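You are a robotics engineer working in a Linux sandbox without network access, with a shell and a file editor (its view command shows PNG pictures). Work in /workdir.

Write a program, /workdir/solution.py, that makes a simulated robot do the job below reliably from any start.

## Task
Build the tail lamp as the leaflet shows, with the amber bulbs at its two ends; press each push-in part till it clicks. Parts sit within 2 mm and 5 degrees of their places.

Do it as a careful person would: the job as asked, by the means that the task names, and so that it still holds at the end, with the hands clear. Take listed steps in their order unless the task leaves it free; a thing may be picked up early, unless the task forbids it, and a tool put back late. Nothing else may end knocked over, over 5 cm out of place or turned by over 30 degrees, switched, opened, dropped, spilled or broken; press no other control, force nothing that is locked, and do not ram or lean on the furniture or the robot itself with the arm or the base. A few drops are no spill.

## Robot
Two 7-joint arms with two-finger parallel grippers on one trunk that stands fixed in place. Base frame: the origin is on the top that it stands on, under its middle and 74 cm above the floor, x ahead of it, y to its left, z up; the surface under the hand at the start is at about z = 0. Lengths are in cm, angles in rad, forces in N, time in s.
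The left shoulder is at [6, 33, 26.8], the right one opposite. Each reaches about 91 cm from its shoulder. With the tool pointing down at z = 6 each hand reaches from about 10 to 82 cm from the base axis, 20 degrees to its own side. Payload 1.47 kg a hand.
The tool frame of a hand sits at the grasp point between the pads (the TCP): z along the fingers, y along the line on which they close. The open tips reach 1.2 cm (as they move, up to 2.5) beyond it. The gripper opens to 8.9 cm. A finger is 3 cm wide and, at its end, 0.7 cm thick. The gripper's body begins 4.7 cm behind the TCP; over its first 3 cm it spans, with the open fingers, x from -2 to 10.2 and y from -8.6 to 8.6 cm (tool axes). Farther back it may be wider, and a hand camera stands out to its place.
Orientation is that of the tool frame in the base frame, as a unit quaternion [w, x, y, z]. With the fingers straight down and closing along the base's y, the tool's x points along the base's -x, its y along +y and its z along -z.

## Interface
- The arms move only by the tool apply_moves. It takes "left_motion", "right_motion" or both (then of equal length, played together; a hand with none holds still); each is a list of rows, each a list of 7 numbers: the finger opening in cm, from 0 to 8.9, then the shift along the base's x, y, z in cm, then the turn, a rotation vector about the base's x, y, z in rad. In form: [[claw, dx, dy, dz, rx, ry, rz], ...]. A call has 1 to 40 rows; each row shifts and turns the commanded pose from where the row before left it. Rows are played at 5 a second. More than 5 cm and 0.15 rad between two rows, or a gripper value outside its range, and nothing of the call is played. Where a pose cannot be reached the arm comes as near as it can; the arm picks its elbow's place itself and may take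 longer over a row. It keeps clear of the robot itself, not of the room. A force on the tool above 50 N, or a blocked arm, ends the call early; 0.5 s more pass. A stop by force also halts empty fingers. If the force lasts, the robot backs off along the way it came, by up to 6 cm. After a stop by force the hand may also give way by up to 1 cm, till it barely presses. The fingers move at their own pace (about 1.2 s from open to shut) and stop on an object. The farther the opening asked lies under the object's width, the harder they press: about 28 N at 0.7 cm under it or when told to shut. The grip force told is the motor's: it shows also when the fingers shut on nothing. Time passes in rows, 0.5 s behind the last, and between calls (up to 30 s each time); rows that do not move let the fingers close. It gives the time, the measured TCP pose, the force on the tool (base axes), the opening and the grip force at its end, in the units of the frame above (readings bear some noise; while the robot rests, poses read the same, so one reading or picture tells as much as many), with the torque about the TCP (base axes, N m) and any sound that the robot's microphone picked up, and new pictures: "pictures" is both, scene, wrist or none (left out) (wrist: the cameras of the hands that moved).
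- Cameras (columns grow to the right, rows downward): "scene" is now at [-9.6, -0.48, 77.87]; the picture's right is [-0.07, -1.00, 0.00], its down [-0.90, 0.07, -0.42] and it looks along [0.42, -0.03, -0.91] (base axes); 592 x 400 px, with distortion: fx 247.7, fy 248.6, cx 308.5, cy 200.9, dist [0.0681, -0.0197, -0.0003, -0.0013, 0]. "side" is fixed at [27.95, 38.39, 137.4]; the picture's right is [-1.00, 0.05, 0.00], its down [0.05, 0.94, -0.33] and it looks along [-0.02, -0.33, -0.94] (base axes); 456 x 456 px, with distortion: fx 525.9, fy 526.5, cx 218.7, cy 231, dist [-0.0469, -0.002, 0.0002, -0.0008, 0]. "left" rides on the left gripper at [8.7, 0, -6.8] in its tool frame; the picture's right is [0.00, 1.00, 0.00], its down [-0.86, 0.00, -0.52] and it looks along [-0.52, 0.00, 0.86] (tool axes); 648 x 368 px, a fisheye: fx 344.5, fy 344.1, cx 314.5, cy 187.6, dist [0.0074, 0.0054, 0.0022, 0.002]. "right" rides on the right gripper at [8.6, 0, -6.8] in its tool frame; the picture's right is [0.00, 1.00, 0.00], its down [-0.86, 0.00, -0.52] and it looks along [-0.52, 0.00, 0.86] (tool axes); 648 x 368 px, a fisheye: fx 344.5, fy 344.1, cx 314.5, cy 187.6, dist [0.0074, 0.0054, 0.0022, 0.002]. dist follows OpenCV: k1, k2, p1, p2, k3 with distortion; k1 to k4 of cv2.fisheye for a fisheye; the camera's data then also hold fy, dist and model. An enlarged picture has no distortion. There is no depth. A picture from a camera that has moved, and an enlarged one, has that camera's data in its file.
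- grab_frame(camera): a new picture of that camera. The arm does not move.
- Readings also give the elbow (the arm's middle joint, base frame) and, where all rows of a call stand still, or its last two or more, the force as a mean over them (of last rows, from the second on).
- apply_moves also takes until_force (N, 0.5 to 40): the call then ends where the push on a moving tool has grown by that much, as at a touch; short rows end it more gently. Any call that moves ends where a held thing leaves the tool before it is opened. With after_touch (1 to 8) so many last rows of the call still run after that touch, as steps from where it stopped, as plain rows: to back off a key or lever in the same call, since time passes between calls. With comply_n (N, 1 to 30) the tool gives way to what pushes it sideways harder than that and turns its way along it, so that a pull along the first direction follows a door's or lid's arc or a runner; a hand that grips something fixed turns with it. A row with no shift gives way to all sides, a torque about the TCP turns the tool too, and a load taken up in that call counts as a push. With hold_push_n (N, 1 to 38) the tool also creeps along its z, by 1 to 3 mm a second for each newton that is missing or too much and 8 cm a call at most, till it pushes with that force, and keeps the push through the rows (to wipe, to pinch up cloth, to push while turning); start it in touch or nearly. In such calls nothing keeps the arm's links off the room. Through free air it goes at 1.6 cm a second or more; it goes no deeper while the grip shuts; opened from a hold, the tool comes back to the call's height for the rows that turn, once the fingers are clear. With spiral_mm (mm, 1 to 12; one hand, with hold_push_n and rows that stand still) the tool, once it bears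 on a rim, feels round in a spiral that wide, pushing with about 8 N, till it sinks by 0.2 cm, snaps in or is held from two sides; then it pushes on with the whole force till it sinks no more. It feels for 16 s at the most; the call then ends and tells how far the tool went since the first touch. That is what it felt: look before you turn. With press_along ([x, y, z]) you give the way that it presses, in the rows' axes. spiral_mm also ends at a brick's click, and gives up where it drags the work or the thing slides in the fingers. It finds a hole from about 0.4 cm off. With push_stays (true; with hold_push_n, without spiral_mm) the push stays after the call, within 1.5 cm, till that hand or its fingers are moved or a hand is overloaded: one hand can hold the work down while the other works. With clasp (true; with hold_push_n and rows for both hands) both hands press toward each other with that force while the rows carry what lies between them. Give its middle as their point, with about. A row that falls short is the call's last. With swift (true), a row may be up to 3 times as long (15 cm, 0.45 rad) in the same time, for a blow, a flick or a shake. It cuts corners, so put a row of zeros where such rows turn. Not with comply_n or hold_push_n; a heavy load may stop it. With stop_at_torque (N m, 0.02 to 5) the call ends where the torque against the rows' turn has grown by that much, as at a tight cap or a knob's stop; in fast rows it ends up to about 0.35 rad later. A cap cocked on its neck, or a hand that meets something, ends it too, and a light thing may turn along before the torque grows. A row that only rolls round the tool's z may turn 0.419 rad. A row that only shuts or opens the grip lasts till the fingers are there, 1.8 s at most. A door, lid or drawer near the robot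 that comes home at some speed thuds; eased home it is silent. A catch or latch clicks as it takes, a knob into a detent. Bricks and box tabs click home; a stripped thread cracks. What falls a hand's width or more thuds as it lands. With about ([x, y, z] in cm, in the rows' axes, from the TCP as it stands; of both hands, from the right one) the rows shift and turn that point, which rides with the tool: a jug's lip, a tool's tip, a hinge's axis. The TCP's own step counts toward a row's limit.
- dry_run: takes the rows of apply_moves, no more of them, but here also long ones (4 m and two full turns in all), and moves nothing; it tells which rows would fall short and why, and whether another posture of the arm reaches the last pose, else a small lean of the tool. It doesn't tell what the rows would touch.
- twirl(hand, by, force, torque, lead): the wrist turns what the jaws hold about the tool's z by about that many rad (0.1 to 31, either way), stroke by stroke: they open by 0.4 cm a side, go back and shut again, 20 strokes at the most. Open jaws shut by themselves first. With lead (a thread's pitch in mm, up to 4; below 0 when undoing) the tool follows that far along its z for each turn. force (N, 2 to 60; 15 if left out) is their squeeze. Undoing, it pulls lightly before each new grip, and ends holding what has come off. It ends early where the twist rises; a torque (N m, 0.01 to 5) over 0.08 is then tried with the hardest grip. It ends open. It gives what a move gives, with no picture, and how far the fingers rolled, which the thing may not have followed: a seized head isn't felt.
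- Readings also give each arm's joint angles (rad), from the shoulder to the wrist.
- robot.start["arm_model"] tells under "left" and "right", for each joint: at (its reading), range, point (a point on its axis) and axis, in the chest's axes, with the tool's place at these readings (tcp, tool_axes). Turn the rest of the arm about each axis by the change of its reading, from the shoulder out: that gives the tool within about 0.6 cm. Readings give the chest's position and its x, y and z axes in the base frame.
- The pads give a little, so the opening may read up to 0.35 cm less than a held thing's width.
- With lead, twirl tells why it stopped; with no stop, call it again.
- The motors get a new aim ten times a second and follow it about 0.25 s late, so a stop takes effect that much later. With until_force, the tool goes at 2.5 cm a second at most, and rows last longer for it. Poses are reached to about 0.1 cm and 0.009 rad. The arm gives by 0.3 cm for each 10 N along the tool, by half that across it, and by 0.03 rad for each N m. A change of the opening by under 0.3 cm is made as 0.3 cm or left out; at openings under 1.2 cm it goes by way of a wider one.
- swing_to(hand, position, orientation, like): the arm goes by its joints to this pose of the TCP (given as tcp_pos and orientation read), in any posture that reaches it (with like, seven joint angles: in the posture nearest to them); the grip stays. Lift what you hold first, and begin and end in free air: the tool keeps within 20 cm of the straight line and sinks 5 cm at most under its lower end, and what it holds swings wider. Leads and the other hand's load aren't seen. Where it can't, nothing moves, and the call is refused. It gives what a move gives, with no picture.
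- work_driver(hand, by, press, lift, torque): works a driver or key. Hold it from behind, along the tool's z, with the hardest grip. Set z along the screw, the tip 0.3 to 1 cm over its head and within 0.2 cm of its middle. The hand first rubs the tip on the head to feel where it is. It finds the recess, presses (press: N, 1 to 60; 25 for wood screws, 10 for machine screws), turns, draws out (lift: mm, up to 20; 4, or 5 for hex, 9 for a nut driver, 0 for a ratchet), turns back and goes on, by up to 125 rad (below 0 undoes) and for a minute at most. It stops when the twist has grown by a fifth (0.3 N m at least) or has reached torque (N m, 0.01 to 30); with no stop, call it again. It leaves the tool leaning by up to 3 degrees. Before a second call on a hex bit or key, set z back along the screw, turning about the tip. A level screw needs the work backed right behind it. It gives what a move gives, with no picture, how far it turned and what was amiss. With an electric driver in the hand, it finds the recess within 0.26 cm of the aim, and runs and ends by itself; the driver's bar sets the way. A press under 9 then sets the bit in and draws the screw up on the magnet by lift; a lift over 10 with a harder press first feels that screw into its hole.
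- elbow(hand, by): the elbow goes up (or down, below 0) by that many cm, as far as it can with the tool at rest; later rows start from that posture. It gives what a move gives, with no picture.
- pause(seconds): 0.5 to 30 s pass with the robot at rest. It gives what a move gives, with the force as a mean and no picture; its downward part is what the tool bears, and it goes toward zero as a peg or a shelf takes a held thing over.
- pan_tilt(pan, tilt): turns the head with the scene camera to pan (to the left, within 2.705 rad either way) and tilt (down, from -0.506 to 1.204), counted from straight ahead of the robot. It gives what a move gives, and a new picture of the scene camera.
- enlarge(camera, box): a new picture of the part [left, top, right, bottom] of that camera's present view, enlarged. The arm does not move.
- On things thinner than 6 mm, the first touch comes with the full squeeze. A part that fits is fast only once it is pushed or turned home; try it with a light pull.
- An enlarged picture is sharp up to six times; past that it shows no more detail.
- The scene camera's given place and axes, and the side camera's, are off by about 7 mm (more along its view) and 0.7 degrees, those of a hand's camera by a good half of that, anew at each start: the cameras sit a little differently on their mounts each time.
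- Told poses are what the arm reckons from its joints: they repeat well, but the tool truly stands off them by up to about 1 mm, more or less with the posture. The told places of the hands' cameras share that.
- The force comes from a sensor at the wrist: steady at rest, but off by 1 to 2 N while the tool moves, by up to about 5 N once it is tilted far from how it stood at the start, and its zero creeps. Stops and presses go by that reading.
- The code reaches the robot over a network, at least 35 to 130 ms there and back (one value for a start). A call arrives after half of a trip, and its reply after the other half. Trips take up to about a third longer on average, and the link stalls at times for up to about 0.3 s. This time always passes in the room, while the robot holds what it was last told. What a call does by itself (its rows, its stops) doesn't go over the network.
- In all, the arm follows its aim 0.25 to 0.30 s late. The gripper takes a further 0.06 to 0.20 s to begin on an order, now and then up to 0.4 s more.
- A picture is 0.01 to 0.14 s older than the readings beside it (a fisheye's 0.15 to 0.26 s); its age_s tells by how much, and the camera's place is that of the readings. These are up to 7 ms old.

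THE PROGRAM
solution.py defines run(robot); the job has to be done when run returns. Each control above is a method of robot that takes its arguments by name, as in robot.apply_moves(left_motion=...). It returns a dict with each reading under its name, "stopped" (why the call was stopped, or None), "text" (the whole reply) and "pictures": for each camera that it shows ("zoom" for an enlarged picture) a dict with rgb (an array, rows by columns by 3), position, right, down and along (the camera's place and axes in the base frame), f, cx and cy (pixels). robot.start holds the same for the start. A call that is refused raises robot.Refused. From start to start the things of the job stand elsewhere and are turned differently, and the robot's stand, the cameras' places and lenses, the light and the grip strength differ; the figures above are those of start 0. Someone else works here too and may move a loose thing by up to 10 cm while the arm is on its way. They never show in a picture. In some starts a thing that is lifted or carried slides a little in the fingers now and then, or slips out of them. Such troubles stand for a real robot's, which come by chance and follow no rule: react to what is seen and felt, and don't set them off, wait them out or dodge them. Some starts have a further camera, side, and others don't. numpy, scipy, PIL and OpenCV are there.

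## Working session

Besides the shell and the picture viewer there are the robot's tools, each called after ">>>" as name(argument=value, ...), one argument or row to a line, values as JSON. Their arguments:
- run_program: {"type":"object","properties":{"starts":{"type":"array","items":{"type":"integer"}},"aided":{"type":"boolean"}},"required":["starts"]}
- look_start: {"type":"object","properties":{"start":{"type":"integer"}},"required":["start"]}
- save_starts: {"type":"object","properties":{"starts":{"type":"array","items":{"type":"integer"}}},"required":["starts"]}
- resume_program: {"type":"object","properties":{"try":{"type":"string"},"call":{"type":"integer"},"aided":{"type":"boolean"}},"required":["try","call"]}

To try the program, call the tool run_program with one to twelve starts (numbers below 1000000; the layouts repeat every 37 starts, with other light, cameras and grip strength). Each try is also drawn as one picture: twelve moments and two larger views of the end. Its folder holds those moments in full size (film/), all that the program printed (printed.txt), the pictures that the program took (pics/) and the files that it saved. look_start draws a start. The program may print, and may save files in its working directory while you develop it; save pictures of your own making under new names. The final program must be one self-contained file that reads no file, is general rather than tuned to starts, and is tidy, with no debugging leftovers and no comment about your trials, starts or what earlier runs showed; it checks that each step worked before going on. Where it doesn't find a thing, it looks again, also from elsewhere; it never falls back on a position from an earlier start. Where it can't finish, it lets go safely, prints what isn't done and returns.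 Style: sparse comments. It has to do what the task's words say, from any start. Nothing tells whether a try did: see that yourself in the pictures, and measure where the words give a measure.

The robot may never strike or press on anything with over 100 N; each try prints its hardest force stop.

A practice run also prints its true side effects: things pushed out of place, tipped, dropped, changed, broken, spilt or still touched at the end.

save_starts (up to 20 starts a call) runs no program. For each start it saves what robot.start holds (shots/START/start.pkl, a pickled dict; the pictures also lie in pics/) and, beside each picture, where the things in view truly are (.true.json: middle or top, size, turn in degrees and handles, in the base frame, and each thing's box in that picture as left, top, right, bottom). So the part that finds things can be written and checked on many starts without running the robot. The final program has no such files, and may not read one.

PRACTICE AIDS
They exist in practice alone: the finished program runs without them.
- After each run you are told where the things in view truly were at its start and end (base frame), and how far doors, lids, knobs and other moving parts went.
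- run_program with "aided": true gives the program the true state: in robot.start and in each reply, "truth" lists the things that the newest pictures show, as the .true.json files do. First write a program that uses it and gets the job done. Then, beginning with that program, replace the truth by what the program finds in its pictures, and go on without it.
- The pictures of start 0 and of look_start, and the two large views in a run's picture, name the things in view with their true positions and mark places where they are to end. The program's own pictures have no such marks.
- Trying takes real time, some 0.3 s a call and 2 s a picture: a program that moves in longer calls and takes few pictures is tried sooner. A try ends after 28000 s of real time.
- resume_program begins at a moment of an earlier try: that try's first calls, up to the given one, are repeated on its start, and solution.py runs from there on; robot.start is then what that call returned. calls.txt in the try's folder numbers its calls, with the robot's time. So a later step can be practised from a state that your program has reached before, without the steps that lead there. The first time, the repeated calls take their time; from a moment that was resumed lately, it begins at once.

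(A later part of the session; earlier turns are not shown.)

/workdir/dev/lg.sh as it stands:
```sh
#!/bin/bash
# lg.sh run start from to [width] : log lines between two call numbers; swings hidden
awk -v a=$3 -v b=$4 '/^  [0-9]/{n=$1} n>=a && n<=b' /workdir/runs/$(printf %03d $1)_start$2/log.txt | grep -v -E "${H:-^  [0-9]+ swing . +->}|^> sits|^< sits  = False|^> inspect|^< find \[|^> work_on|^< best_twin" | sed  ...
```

View /workdir/pics/m.png

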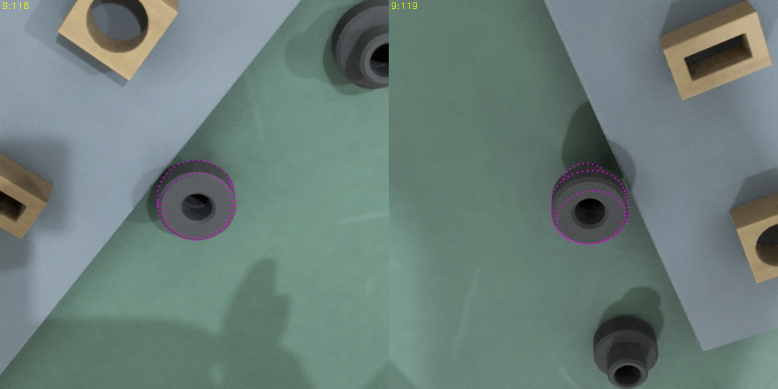

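```bash
cd /workdir && sh dev/lg.sh 22 9 690 735 200 | grep -v "^< direct" | cut -c1-150; sh dev/lg.sh 22 12 690 722 200 | grep -v "^< direct" | cut -c1-150;  python dev/lv.py 22 9:136,137,138 12:147,148,149 s=.6
```

```text
 691 l [0 0 -7.84]  -> [18.37 -8.82 3.34] t1 F[0 -0.1 -0.6] w2.92 g0 
 692 l [0 0 0] -> [18.37 -8.82 3.34] t1 F[0 -0.1 -0.7] w1.96 g8 
 693 l [0 0 8.7] -> [18.39 -8.82 11.96] t1 F[0.2 0.1 -0.7] w1.96 g8 
< find_held V136 = <grommet [-0.45 0.01 2.37] t179 y-72 s0.84> moved [-0.05 0.01 -0.07] [0 -0.01 0 ]
> insert left {[-14.4 0 1.45] t0 y0}
> line_up left {[-14.4 0 1.45] t0 y0} 0
< find_held V137 = <grommet [-0.45 0.01 2.37] t179 y-72 s0.84> moved [0 0 0] [0 0 0]
< refit_housing [V137] = [{[34.49 4.16 0.03] t0 y-89} 0.60] moved [-0.08 -0.05 0.02] 0.003
< line_up = [{[34.1 18.98 4.77] t179 y94} False]
 700 l [-0.03 -0.14 -7.71]  -> [34.08 19 5.65] t1 F[-0.1 0.2 -0.6] w1.96 g8 STOP touch 
 701 l [0 0 0] hold_push_n=8 spiral_mm=3 -> [34.15 18.57 4.94] t0 F[-0.1 0.2 0 ] w2.16 g14 STOP it sank and bears again, or is held from two sides [-0
 702 l [0 0 0] hold_push_n=5 -> [34.14 18.55 4.91] t1 F[-0.6 -0.7 3.9] w2.16 g14 
 703 l [0 0 0] -> [34.14 18.55 4.91] t1 F[0.2 0.2 -0.6] w2.56 g0 
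 704 l [0 0 6.47] -> [34.05 18.61 11.14] t1 F[0.1 0.1 -0.8] w2.56 g0 
< insert = False
> press left grommet {[-14.4 0 1.45] t0 y0}
 706 r [0 0 0] -> [26.02 -32.96 54.29] t0 F[-0.8 -0.8 -0.1] w0.00 g20 
 710 r [0 0 -6.06]  -> [34.23 18.94 6.57] t0 F[-0.9 -0.7 0.5] w0.00 g20 STOP touch 
 711 r [0 0 4.58] -> [34.19 18.93 11.07] t0 F[-0.9 -0.4 0 ] w0.00 g20 
 715 l [0 0 0] -> [26.03 32.97 54.25] t0 F[0 0.1 -0.6] w0.00 g22 
 717 l [0 0 -6.06]  -> [34.2 18.93 6.35] t0 F[-0.7 0.1 -0.5] w0.00 g23 STOP touch 
 718 l [0 0 4.8] -> [34.15 18.99 11.18] t0 F[-0.1 0 -0.7] w0.00 g22 
 723 r [0 0 -6.06]  -> [34.19 19.03 6.34] t0 F[-0.5 -0.7 -0.5] w0.00 g21 STOP touch 
 724 r [0 0 4.81] -> [34.13 19 11.23] t0 F[-1.1 -0.6 0 ] w0.00 g21 
< press = False
< work_on = False
 728 l [0 0 0] -> [26.08 33.03 54.27] t0 F[-0.1 -0.1 -0.2] w8.83 g0 
## Trying again: the grommet is not where it was.
> survey [34.16 18.56 1 ] 30
 690 r [0 0 -7.9]  -> [44.45 11.02 3.31] t2 F[-0.4 0.9 0.5] w2.88 g0 
 691 r [0 0 0] -> [44.45 11.01 3.3 ] t2 F[-0.2 0.9 0.4] w1.96 g6 
 692 r [0 0 8.75] -> [44.5 10.97 12.07] t2 F[-0.6 0.7 0.2] w1.96 g6 
< find_held V147 = <grommet [-0.39 0.01 2.47] t180 y-147 s0.91> moved [0.02 0.01 0.03] [0 0 0]
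> insert right {[-14.4 0 1.45] t0 y0}
> line_up right {[-14.4 0 1.45] t0 y0} 0
< find_held V148 = <grommet [-0.39 0.01 2.47] t180 y-147 s0.91> moved [0 0 0] [0 0 0]
< refit_housing [V148] = [{[32.59 0.16 0.04] t0 y-83} 0.58] moved [0.06 0.04 0.03] -0.002
< line_up = [{[30.77 14.85 4.88] t180 y100} False]
 699 r [0.06 0.06 -7.72]  -> [30.72 14.87 5.73] t0 F[-0.9 0.1 0.3] w2.16 g13 STOP touch 
 700 r [0 0 0] hold_push_n=8 spiral_mm=3 -> [30.78 14.36 4.98] t1 F[-0.3 0.5 1.3] w2.04 g10 STOP it sank and bears again, or is held from two sides [0
 701 r [0 0 0] hold_push_n=5 -> [30.79 14.4 4.98] t1 F[-1 -0.8 4.6] w2.04 g10 
 702 r [0 0 0] -> [30.79 14.39 4.98] t1 F[-0.6 0.8 0.4] w2.60 g0 
 703 r [0 0 6.43] -> [30.79 14.4 11.14] t1 F[-0.6 1.1 0 ] w2.60 g0 
< insert = False
> press right grommet {[-14.4 0 1.45] t0 y0}
 704 r [0 0 0] -> [30.79 14.41 11.13] t1 F[-0.7 1.1 0.2] w0.00 g22 
 706 r [0 0 -6.06]  -> [30.89 14.91 6.54] t0 F[-1.3 0.3 0.7] w0.00 g22 STOP touch 
 707 r [0 0 4.61] -> [30.81 14.83 11.13] t0 F[-0.4 0.8 0.6] w0.00 g23 
 711 l [0 0 0] -> [26.01 33.04 54.26] t0 F[-0.1 0.1 0.1] w0.00 g20 
 713 l [0 0 -6.06]  -> [30.9 14.87 6.47] t0 F[-0.2 0.4 0.6] w0.00 g22 STOP touch 
 714 l [0 0 4.69] -> [30.85 14.87 11.19] t0 F[-0.2 0.2 -0.2] w0.00 g20 
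 719 r [0 0 -6.06]  -> [30.84 14.9 6.51] t0 F[-0.8 0.8 0.4] w0.00 g22 STOP touch 
 720 r [0 0 4.64] -> [30.88 14.87 11.12] t0 F[-0.5 1.1 0.2] w0.00 g23 
< press = False
< work_on = False
```

View /workdir/pics/m.png

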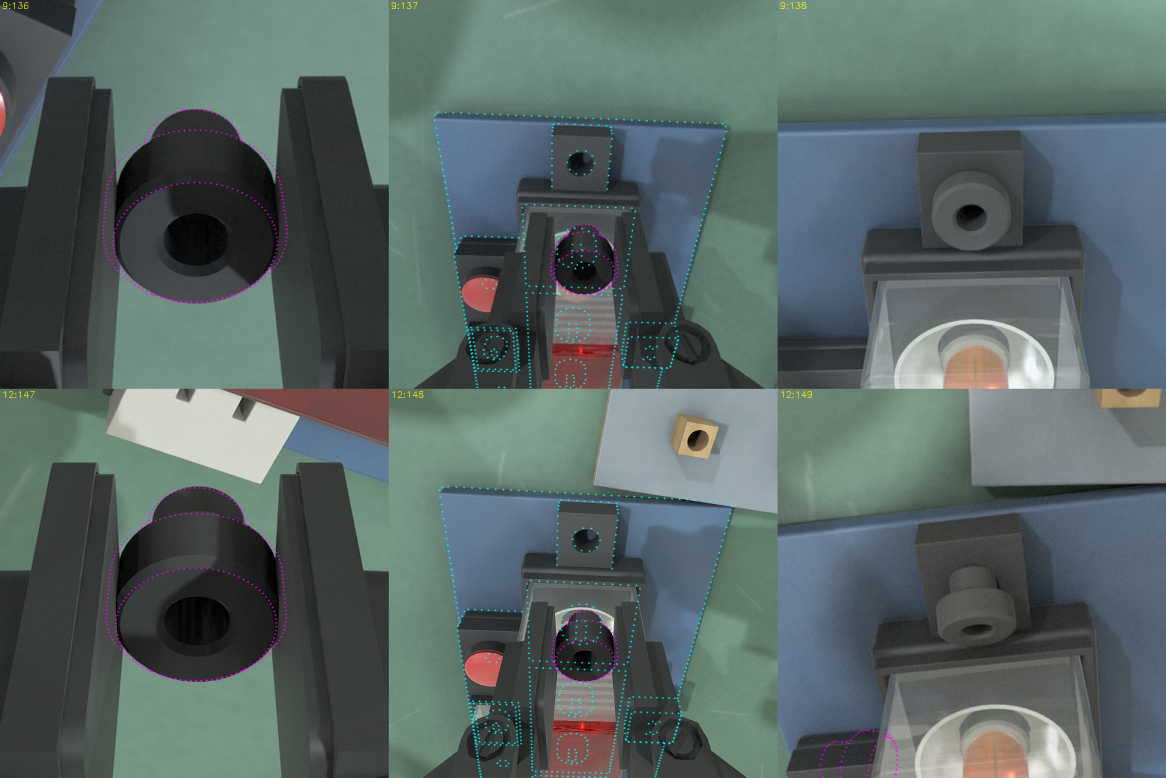

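```bash
cd /workdir && wc -l src/*.py && cat src/g_cell.py src/h_job.py
```

```text
  168 src/a_geom.py
   94 src/b_kin.py
   55 src/c_cues.py
  155 src/c_view.py
  173 src/d_find.py
  154 src/d_lamp.py
  124 src/d_parts.py
  229 src/e_arm.py
  243 src/f_plan.py
  207 src/g_cell.py
  284 src/h_job.py
 1886 total


# ---------------------------------------------------------------- looking

ZONES = {"left": np.array([33.0, 31, 1]), "right": np.array([33.0, -29, 1])}
ELSEWHERE = [np.array([x, y, 1.0]) for y in (0, 16, -16, 44, -42) for x in (22, 46)]


def spread(side, stands, target):
    """How far apart the directions lie from which the hand's camera sees the target in these postures."""
    if len(stands) < 2:
        return 0
    origins, axes = links(side, np.array(stands))
    ways = unit(origins[:, 3] + axes[:, 3] @ CAMERA[:3, 3] - target)
    return np.linalg.svd(ways - ways.mean(0))[1][:2].sum() / 2


class Cell:
    """The robot, and what it knows of the table."""

    def __init__(self, robot):
        self.robot, self.state = robot, robot.start
        self.room, self.random = Room(), np.random.default_rng(0)
        self.arms = {side: Arm(self, side) for side in SHOULDER}
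        self.housing, self.fixtures = pose(), []
        self.loose, self.fitted, self.phantoms, self.doubtful = [], [], [], []
        self.relief, self.fixed = np.zeros(CELLS, np.float32), np.zeros(CELLS, np.float32)
        self.dropped, self.sounds = {}, []

    def call(self, name, **arguments):
        self.state = {**self.state, "heard": None, "stopped": None, **getattr(self.robot, name)(**arguments)}
        self.sounds += re.findall("snap|click|pop", str(self.state["heard"]))
        for arm in self.arms.values():
            if arm.part and arm.width < (arm.claw + arm.span) / 2 - 0.05:
                kind, arm.part = arm.part.kind, None
                self.dropped[kind] = arm.tool[:3, 3] * (1, 1, 0) + Z
                raise Trouble(f"the {kind.name} slipped out", self.dropped[kind])
        return self.state

    @property
    def parts(self):
        return self.loose + [Part(p.kind, self.housing @ p.pose) for p in self.fitted]

    @property
    def floor(self):
        """The height over which the hands may travel."""
        return 0.7 + max([6.0] + [p.top for p in self.parts])

    def skyline(self, places, sizes):
        """The height of what stands under balls of these sizes."""
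        heights = np.full(places.shape[:-1], 4.3)
        for part in self.parts:
            if part.top > 4:
                near = norm((places - part.middle)[..., :2]) < sizes + part.kind.shape.radius
                heights = np.maximum(heights, near * (part.top + 0.3))
        return heights

    def terrain(self, *without):
        things = [(HOUSING, self.housing)] + [p.thing for p in self.parts + self.doubtful if p not in without]
        return Terrain(stamp(np.maximum(self.relief, self.fixed), things))

    @staticmethod
    def use(arm):
        arm.other.park()
        return arm

    def picture(self, arm, target, radius):
        lens = self.robot.start["pictures"][arm.side]
        seen = move(inv(arm.tool @ CAMERA @ arm.mount), target)
        size = np.array(lens["rgb"].shape[1::-1])
        half = np.clip(lens["f"] * radius / norm(seen), size[1] / 12, size[1] / 2)
        middle = np.array([lens["cx"], lens["cy"]]) + lens["f"] * np.arctan2(norm(seen[:2]), seen[2]) * unit(seen[:2])
        middle = np.clip(middle, half, size - half)
        picture = self.call("enlarge", camera=arm.side, box=np.r_[middle - half, middle + half].tolist())["pictures"]["zoom"]
        arm.offset = arm.offset + picture["position"] - (arm.tool @ CAMERA)[:3, 3]
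        fingers = (finger_shape(arm.width), arm.tool)
        return View(picture, arm.mount, arm.white).without([fingers], 0.1 if arm.mount[0, 3] else 0.8).without(self.fixtures, 0.3)

    def arms_for(self, place, side="left"):
        """Both arms, the one on that side of the table first."""
        arm = self.arms[side if abs(place[1]) < 12 else "left" if place[1] > 0 else "right"]
        return arm, arm.other

    def look_round(self, arms, target, distance, count, radius, slant=0.0, without=()):
        """Pictures of a place from several sides, and which of these arms took them."""
        terrain, options = self.terrain(*without), []
        for arm in arms:
            options.append((arm, Planner(arm, terrain).viewpoints(target, distance, count, slant=slant)))
            if spread(arm.side, options[-1][1], target) > 0.42:
                break
        arm, stands = max(options, key=lambda o: spread(o[0].side, o[1], target))
        self.use(arm).rise()
        if not arm.part:
            arm.grip(OPEN)
        views = []
        for q in stands:
            try:
                arm.swing(q)
            except NoWay:
                continue
            self.call("pause", seconds=0.5)
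            views.append(self.picture(arm, target, radius))
        if len(views) < 2:
            raise Trouble("there is no good view of a place")
        return arm, views

    def get_bearings(self):
        """Finds the room and the housing from the head, then sets each hand's camera right against the housing."""
        for arm in sorted(self.arms.values(), key=lambda a: -a.tool[1, 3] * SHOULDER[a.side][1]):
            arm.park()
        lens = self.robot.start["pictures"]["scene"]
        middle = View(lens).project(np.array([36.0, 0, 0]))
        size = np.array(lens["rgb"].shape[1::-1])
        boxes = (np.r_[0, 0, size], np.r_[middle - 0.22 * size, middle + 0.22 * size].clip(0, np.r_[size, size]))
        pictures = [self.call("enlarge", camera="scene", box=box.tolist())["pictures"]["zoom"] for box in boxes]
        whole, near = (View(picture, white=balance([View(pictures[1])])) for picture in pictures)
        measure_room(self.room, whole, near)
        rough = self.housing = spot_housing(near, (33, 0), (17, 17), np.arange(0, TAU, 0.04))
        if rough is None:
            raise Trouble("the housing is not in sight")
        for arm in (self.arms["right"], self.arms["left"]):
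            arm.mount, arm.white = np.eye(4), np.zeros(3)
            _, views = self.look_round([arm], move(self.housing, 3 * Z), 29, 4, 99)
            found = calibrate(views, self.housing)
            if found is None:
                raise Trouble("the housing is not where it was")
            arm.white, (arm.mount, self.housing) = balance(views), found
        dx, dy = self.housing[:2, 3] - rough[:2, 3]
        self.room.right, self.room.back = self.room.right + dy, self.room.back + dx
        self.room.leaflet = shifted(self.room.leaflet, (dx - 0.3, dy, 0))
        self.fixtures = fixtures(self.room)
        stamp(self.fixed, self.fixtures)

    def missing(self, kind):
        return len(kind.seats) - sum(p.kind is kind for p in self.parts) - sum(a.part.kind is kind for a in self.arms.values() if a.part)

    def free_places(self, places, kind, known):
        room = self.room
        return [p for p in places if room.gap(p + Z, 0) > 0.5 and room.gap_to_robot(p, -0.5) > 0 and p[1] < room.left - 1
                and not any(o.kind is kind and norm(o.middle - p) < 1.5 for o in self.phantoms)
                and not any(s.depth(move(inv(o.pose), p[None]))[0] > -0.2 for o in known for s in o.kind.shape.solids)]

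    def survey(self, middle, distance, kinds=LEAFLET_ORDER, over_housing=False):
        """Looks at a stretch of the table: forgets the parts that have gone from it, and finds those that are missing."""
        _, views = self.look_round(self.arms_for(middle), middle, distance, 4, 99)
        bare = [view.without([(HOUSING, self.housing)], 0.3) for view in views]
        for part in list(self.loose):
            if sum(view.sees(view.project(part.middle)) for view in bare) > 2 and settle(bare, part.kind, part.pose, False).score < 0.25:
                self.loose.remove(part)
        half = 0.63 * distance
        for kind in PLAINEST_FIRST:
            n, seen, known = self.missing(kind), views if over_housing else bare, self.parts
            if n > 0 and kind in kinds:
                places = blobs(seen, kind, middle[:2], (half, half), n + 25, 9.0 if over_housing else 4.4)
                found = find(seen, kind, self.free_places(places, kind, known)[:n + 7], known)
                self.loose += [part for part in found[:n] if part.score > 0.2]
                self.doubtful += [part for part in found[n:] if part.score > 0.22 and not over_housing]
        self.doubtful = [part for part in self.doubtful if not any(part.overlaps(other) for other in self.parts)]
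        carve(self.relief, [view.without([p.thing for p in self.parts], 0.1) for view in bare], middle, half)

    def search(self, kind):
        """Looks for a part that is missing, first where it was dropped or belongs."""
        first, wanted = self.dropped.pop(kind, ZONES[kind.side]), self.missing(kind)
        places = [(first, 30), (ZONES[kind.side], 40)] + [(p, 32) for p in sorted(ELSEWHERE, key=lambda p: norm(p - first))]
        while self.missing(kind) >= max(wanted, 1):
            if not places:
                self.phantoms.clear()
                raise Trouble(f"a {kind.name} is not in sight")
            middle, distance = places.pop(0)
            self.survey(middle, distance, over_housing=norm(middle - self.housing[:3, 3]) < 26)

    def inspect(self, part):
        """Measures a part, and what stands round it, from close by."""
        kind, place = part.kind, part.middle
        radius = kind.shape.radius + 4
        arm, views = self.look_round(self.arms_for(place, kind.side), place, 15 + radius, 3, radius, 0.4 * (kind is RELAY), [part])
        others = [p for p in self.parts if p is not part]
        found = find(views, kind, [place], [p for p in others if p.kind is kind or p in self.loose], [part.pose])
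        if not found or found[0].score < 0.3:
            places = blobs(views, kind, place[:2], (5, 5), 3, place[2] + 2)
            found = sorted(found + find(views, kind, self.free_places(places, kind, others), others), key=lambda p: -p.score)
        if not found or found[0].score < 0.22:
            self.loose.remove(part)
            self.phantoms.append(part)
            raise Trouble(f"the {kind.name} is not where it was", place)
        part.pose = found[0].pose
        if kind.marks:
            best_twin(views, part)
        for other in self.loose:
            if other is not part and norm(other.middle - part.middle) < radius:
                again = settle(views, other.kind, other.pose, False)
                other.pose = again.pose if again.score > 0.45 else other.pose
        self.doubtful = [p for p in self.doubtful if norm(p.middle - place) > radius + p.kind.shape.radius
                         or not p.overlaps(part) and settle(views, p.kind, p.pose, False).score > 0.4]
        things = [(HOUSING, self.housing)] + [p.thing for p in self.parts]
        carve(self.relief, [view.without(things, 0.08) for view in views], part.middle, radius)
        return arm, views

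    def refind_housing(self, arm):
        _, views = self.look_round([arm], move(self.housing, 2 * Z), 36, 3, 99)
        if arm.part:
            views = [view.without([(arm.part.kind.shape, view.told @ inv(CAMERA) @ arm.part.pose)], 0.3) for view in views]
        starts = [self.housing] + [spot_plate(view, self.housing)[1] for view in views]
        T, score = max((refit_housing(views, T, 3 * Z) for T in starts), key=lambda f: f[1])
        if score < 0.2:
            raise Trouble("the housing is not in sight")
        self.housing = flat_on_table(T)


# ---------------------------------------------------------------- the job

ALL_ROUND = np.radians(np.arange(-180, 180, 10))


class Job(Cell):
    @staticmethod
    def choose(arm, terrain, planning):
        """The arm to use and its plan. The other arm is asked only if this one has no plan, or has had trouble."""
        plans = []
        for hand in (arm, arm.other):
            plan = planning(Planner(hand, terrain))
            if plan:
                plans.append((plan[0], hand, plan[1:]))
                if not arm.shunned:
                    break
        return min(plans, key=lambda p: p[0], default=(0, arm, None))[1:]

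    def pick(self, arm, part, grasp, width):
        kind, T = part.kind, part.pose @ grasp
        self.use(arm).rise()
        arm.grip(width + 0.7)
        way = way_out(T)
        slow = max((move(part.pose, kind.shape.corners) @ way).max() - (move(T, arm.tips) @ way).min(), 0) + 0.6
        arm.hover(T, way, slow)
        if arm.descend(T, slow, way) > 0.35:
            raise Trouble(f"the fingers met something beside the {kind.name}", part.middle)
        arm.grip(max(width - kind.squeeze, 0))
        if not width - 0.45 < arm.width < width + 0.3 or arm.width < arm.claw + 0.12:
            arm.grip(max(width, arm.width) + 0.7)
            raise Trouble(f"the fingers missed the {kind.name}", part.middle)
        self.loose.remove(part)
        held = inv(arm.tool) @ part.pose
        held[1, 3] -= move(held, Z * (kind.low + kind.top) / 2)[1]
        arm.part, arm.span = Part(kind, held, 0.7), arm.width
        arm.rise()

    def study_hold(self, arm):
        """Measures how the part sits in the fingers, against the bare table."""
        arm.rise()
        terrain, part = self.terrain(), arm.part
        aim, radius = unit(move(inv(CAMERA), part.middle)), part.kind.shape.radius
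        between = (arm.tool[:3, 3] + self.housing[:3, 3]) / 2
        for spot in terrain.spots(self.room, arm.side, between, min(1.5 * radius + 1, 6), 4):
            stands = Planner(arm, terrain).viewpoints(spot, 22, 1, aim)
            if stands:
                arm.swing(stands[0])
                break
        self.call("pause", seconds=0.5)
        found = find_held(self.picture(arm, move(arm.tool, part.middle), radius + 1), arm, True)
        if found.score < 0.2:
            raise Trouble(f"the {part.kind.name} is not seen in the fingers")
        arm.part = found

    def set_down(self, arm, T):
        arm.hover(T)
        arm.descend(shifted(T, -0.6 * Z), 1.6)
        self.loose.append(arm.release(1.0))
        arm.rise()

    def stagings(self, arm, terrain, kind, slopes):
        """Ways in which a part may lie on open stretches of the table, with its top toward the arm first."""
        near = (ZONES[arm.side] + move(self.housing, Z)) / 2
        for slope in slopes:
            for spot in terrain.spots(self.room, arm.side, near, kind.shape.radius + 2.5, 4):
                ends = resting(kind, spot, slope)
                toward = ends[:, :3, 2] @ unit((SHOULDER[arm.side] - spot) * (1, 1, 0))
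                yield from np.array_split(ends[np.argsort(-toward)], 3 if slope else 1)

    def put_aside(self, arm):
        """Lays the held part on the bare table, as nearly as it rests by itself."""
        part, terrain = arm.part, self.terrain()
        level = pose(R=turn(Z * (part.yaw if part.kind.round else np.round(part.yaw * 4 / TAU) * TAU / 4)))
        planner = Planner(arm, terrain)
        for raised in (0, 0.5):
            for ends in self.stagings(arm, terrain, part.kind, part.kind.rests + (0, 0.5, 1.0, 1.5, 2.2, np.pi)):
                tools = pose(Z * raised) @ ends @ level @ inv(part.pose)
                plan = planner.place(tools, arm.span)
                if plan:
                    self.set_down(arm, tools[plan[1]])
                    return
        raise Trouble(f"there is no room to put the {part.kind.name} down")

    def restage(self, arm, part, seat=None):
        """Moves a part to where it can be taken for its seat, or at least stands it up further; tells whether there is a way."""
        kind = part.kind
        slopes = [s for s in (*kind.rests, np.pi) if -0.35 < tilt(part.pose) - s < 1.8] or kind.rests[:1]

        def staging(planner):
            plans = []
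            for ends in self.stagings(planner.arm, planner.terrain, kind, slopes):
                plan = planner.carry(part, ends, ALL_ROUND)
                if len(plans) > 3 or plan and plans and tilt(plan[3]) > tilt(plans[0][3]) + 0.1:
                    break
                if plan and (seat is None or planner.direct(Part(kind, plan[3]), self.housing @ seat)):
                    return plan
                plans += [plan] if plan else []
            return plans[0] if plans else None

        arm, plan = self.choose(arm, self.terrain(part), staging)
        if plan:
            grasp, width, end = plan
            self.pick(arm, part, grasp, width)
            self.set_down(arm, end @ grasp)
        return bool(plan)

    def make_room(self, part):
        """Moves away the neighbour that keeps the fingers from a part."""
        def apart(other):
            return norm(other.middle - part.middle) - other.kind.shape.radius - part.kind.shape.radius

        for other in sorted((p for p in self.loose if p is not part and apart(p) < 5), key=apart)[:3]:
            if self.restage(self.inspect(other)[0], other):
                return
        raise Trouble(f"the fingers find no way to the {part.kind.name}")

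    def line_up(self, arm, seat, twist):
        """Brings the held part over its seat, by what the camera shows of both.

        Gives the tool's pose with the part home, and whether the fingers have room to go that far."""
        kind = arm.part.kind
        for attempt in range(6):
            planner = Planner(arm, self.terrain())
            ends = seat @ (about_z(2, twist) if kind.marks else about_z(24, arm.part.yaw))
            for short in np.array([0, 0.3, 0.55]) * kind.depth:
                tools = pose(Z * short) @ self.housing @ ends @ inv(arm.part.pose)
                plan = planner.place(tools, arm.span)
                if plan:
                    break
            else:
                raise Trouble(f"the {kind.name} cannot be fitted as it is held")
            k = plan[1]
            arm.hover(tools[k])
            self.call("pause", seconds=0.5)
            view = self.picture(arm, (move(self.housing, seat[:3, 3]) + move(arm.tool, arm.part.middle)) / 2, kind.shape.radius + 6)
            if attempt < 2 and find_held(view, arm, False) is not arm.part:
                self.study_hold(arm)
                continue
            covered = [(kind.shape, arm.tool @ arm.part.pose)] + [p.thing for p in self.parts]
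            seen, score = refit_housing([view.without(covered, 0.1)], self.housing, seat[:3, 3])
            if score < 0.25:
                self.refind_housing(arm)
                continue
            self.housing, T = flat_on_table(seen), seen @ ends[k] @ inv(arm.part.pose)
            error = difference(tools[k], shifted(T, Z * short))
            if norm(error[:3]) < 0.4 and norm(error[3:]) < 0.06:
                return T, not short
        raise Trouble(f"the {kind.name} does not line up with its seat")

    def insert(self, arm, seat):
        """Sets the held part into its seat and lets go; tells whether it has clicked."""
        kind, heard = arm.part.kind, len(self.sounds)
        for twist in (0, 0.12, -0.12) if kind.round and kind.marks else (0, 0):
            T, roomy = self.line_up(arm, seat, twist)
            inside = T[2, 3] + 0.5 * kind.depth + 0.16
            if not arm.descend(shifted(T, -0.55 * Z), max(kind.depth, 0 if kind.round else 1.8) + 1.05, pace=0.1):
                continue
            if arm.tool[2, 3] > inside:
                arm.push(8, spiral_mm=3)
            if arm.tool[2, 3] < inside:
                firm = roomy and T[2, 2] < -0.97 and kind not in (CUP, GROMMET, COLLAR)
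                arm.push(kind.force if firm else 5, comply_n=2)
                arm.release()
                self.loose.append(Part(kind, self.housing @ seat))
                arm.rise()
                return kind not in (CUP, COLLAR) and self.sounds[heard:][-1:] == ["snap"]
            self.study_hold(arm)
        raise Trouble(f"the {kind.name} does not find its seat")

    def press(self, arm, kind, seat):
        """Presses a part with the shut fingers; tells whether it is home."""
        top, asides = move(self.housing @ seat, Z * kind.height), (0, 0.4, -0.4, 0.8, -0.8)
        tools = np.concatenate([pose(top) @ about_z(24) @ pose(R=DOWN) @ pose((x, 0, 0.15 - fingertip(0))) for x in asides])
        for _ in range(3):
            extra = 0.6 * np.repeat(np.square(asides), 24) + 0.1 * norm(tools[:, :3, 0] - arm.tool[:3, 0])
            arm, plan = self.choose(arm, self.terrain(), lambda planner: planner.place(pose(0.35 * Z) @ tools, 0, extra))
            if not plan:
                raise Trouble(f"the fingers find no way to press the {kind.name}")
            T = tools[plan[0]]
            self.use(arm).rise()
            arm.grip(0)
            arm.hover(T)
            touched = arm.descend(shifted(T, -0.5 * Z), kind.depth + 1.6)
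            pressed = touched and arm.tool[2, 3] < T[2, 3] + 0.6 * min(kind.depth, 1) + 0.1 and arm.push(kind.force + 2, comply_n=2)
            over = arm.tool[2, 3] - T[2, 3]
            arm.rise()
            if pressed or not touched:
                return abs(over) < 0.3
            arm.shunned.append(T)
        return False

    def sits(self, part, seat, views):
        """Whether the part is in its seat, if not yet home."""
        if norm(part.pose[:3, 3] - move(self.housing, seat[:3, 3])) > 1.5:
            return False
        seen, score = refit_housing([view.without([part.thing], 0.1) for view in views], self.housing, seat[:3, 3])
        off = inv((seen if score > 0.15 else self.housing) @ seat) @ part.pose
        return norm(off[:2, 3]) < 0.3 and off[2, 3] < 0.6 * part.kind.depth and tilt(off) < 0.17

    def work_on(self, kind, seat):
        """One round of work toward filling a seat; tells whether it is filled."""
        if kind in self.dropped or not any(p.kind is kind for p in self.loose):
            self.search(kind)
        place = move(self.housing, seat[:3, 3])
        part = min((p for p in self.loose if p.kind is kind), key=lambda p: (norm(p.middle - place) > 4, p.tries, -p.score))
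        part.tries += 1
        arm, views = self.inspect(part)
        if self.sits(part, seat, views):
            part.pose = self.housing @ seat
            home = kind is CUP or self.press(arm, kind, seat)
        else:
            arm, plan = self.choose(arm, self.terrain(part), lambda planner: planner.direct(part, self.housing @ seat))
            if not plan:
                if not self.restage(arm, part, seat):
                    self.make_room(part)
                return False
            self.pick(arm, part, *plan[:2])
            self.study_hold(arm)
            home = self.insert(arm, seat) or kind is not CUP and self.press(arm, kind, seat)
            part = self.loose[-1]
        if home:
            self.loose.remove(part)
        return home

    def free_hands(self):
        for arm in self.arms.values():
            try:
                arm.rise()
                if arm.part:
                    self.put_aside(arm)
            except Trouble as trouble:
                print(f"Putting a part down: {trouble}.")
                if arm.part:
                    for _ in range(8):
                        if arm.descend(shifted(arm.aim, -3 * Z), 3):
                            break
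                    self.loose.append(arm.release())
                arm.rise()

    def recover(self, trouble):
        """Notes the pose that gave trouble, empties the hands and looks again at what has changed."""
        for arm in self.arms.values():
            arm.shunned, arm.goal = arm.shunned + [arm.goal] * (arm.goal is not None), None
        for _ in range(2):
            try:
                self.free_hands()
                if trouble.place is not None:
                    self.survey(trouble.place, 30)
                return
            except Trouble as further:
                print(f"Recovering: {further}.")

    def persist(self, step, tries):
        for _ in range(tries):
            try:
                if step() is not False:
                    return True
            except Trouble as trouble:
                print(f"Trying again: {trouble}.")
                self.recover(trouble)
        return False

    def build(self):
        """Does the job, and returns what is left of it."""
        todo = [(kind, seat) for kind in LEAFLET_ORDER for seat in kind.seats]
        if not self.persist(self.get_bearings, 3):
            return todo
        for side in ("right", "left"):
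            self.persist(lambda: self.survey(ZONES[side], 40, [k for k in LEAFLET_ORDER if k.side == side]), 2)
        while todo and self.persist(lambda: bool(self.work_on(*todo[0])), 12):
            self.fitted.append(Part(*todo.pop(0)))
            for arm in self.arms.values():
                arm.shunned, arm.goal = [], None
        return todo


def run(robot):
    job = Job(robot)
    left = job.build()
    for arm in job.arms.values():
        job.persist(arm.park, 2)
    print("Not fitted: " + ", ".join(kind.name for kind, _ in left) + "." if left else "The tail lamp is built.")
```

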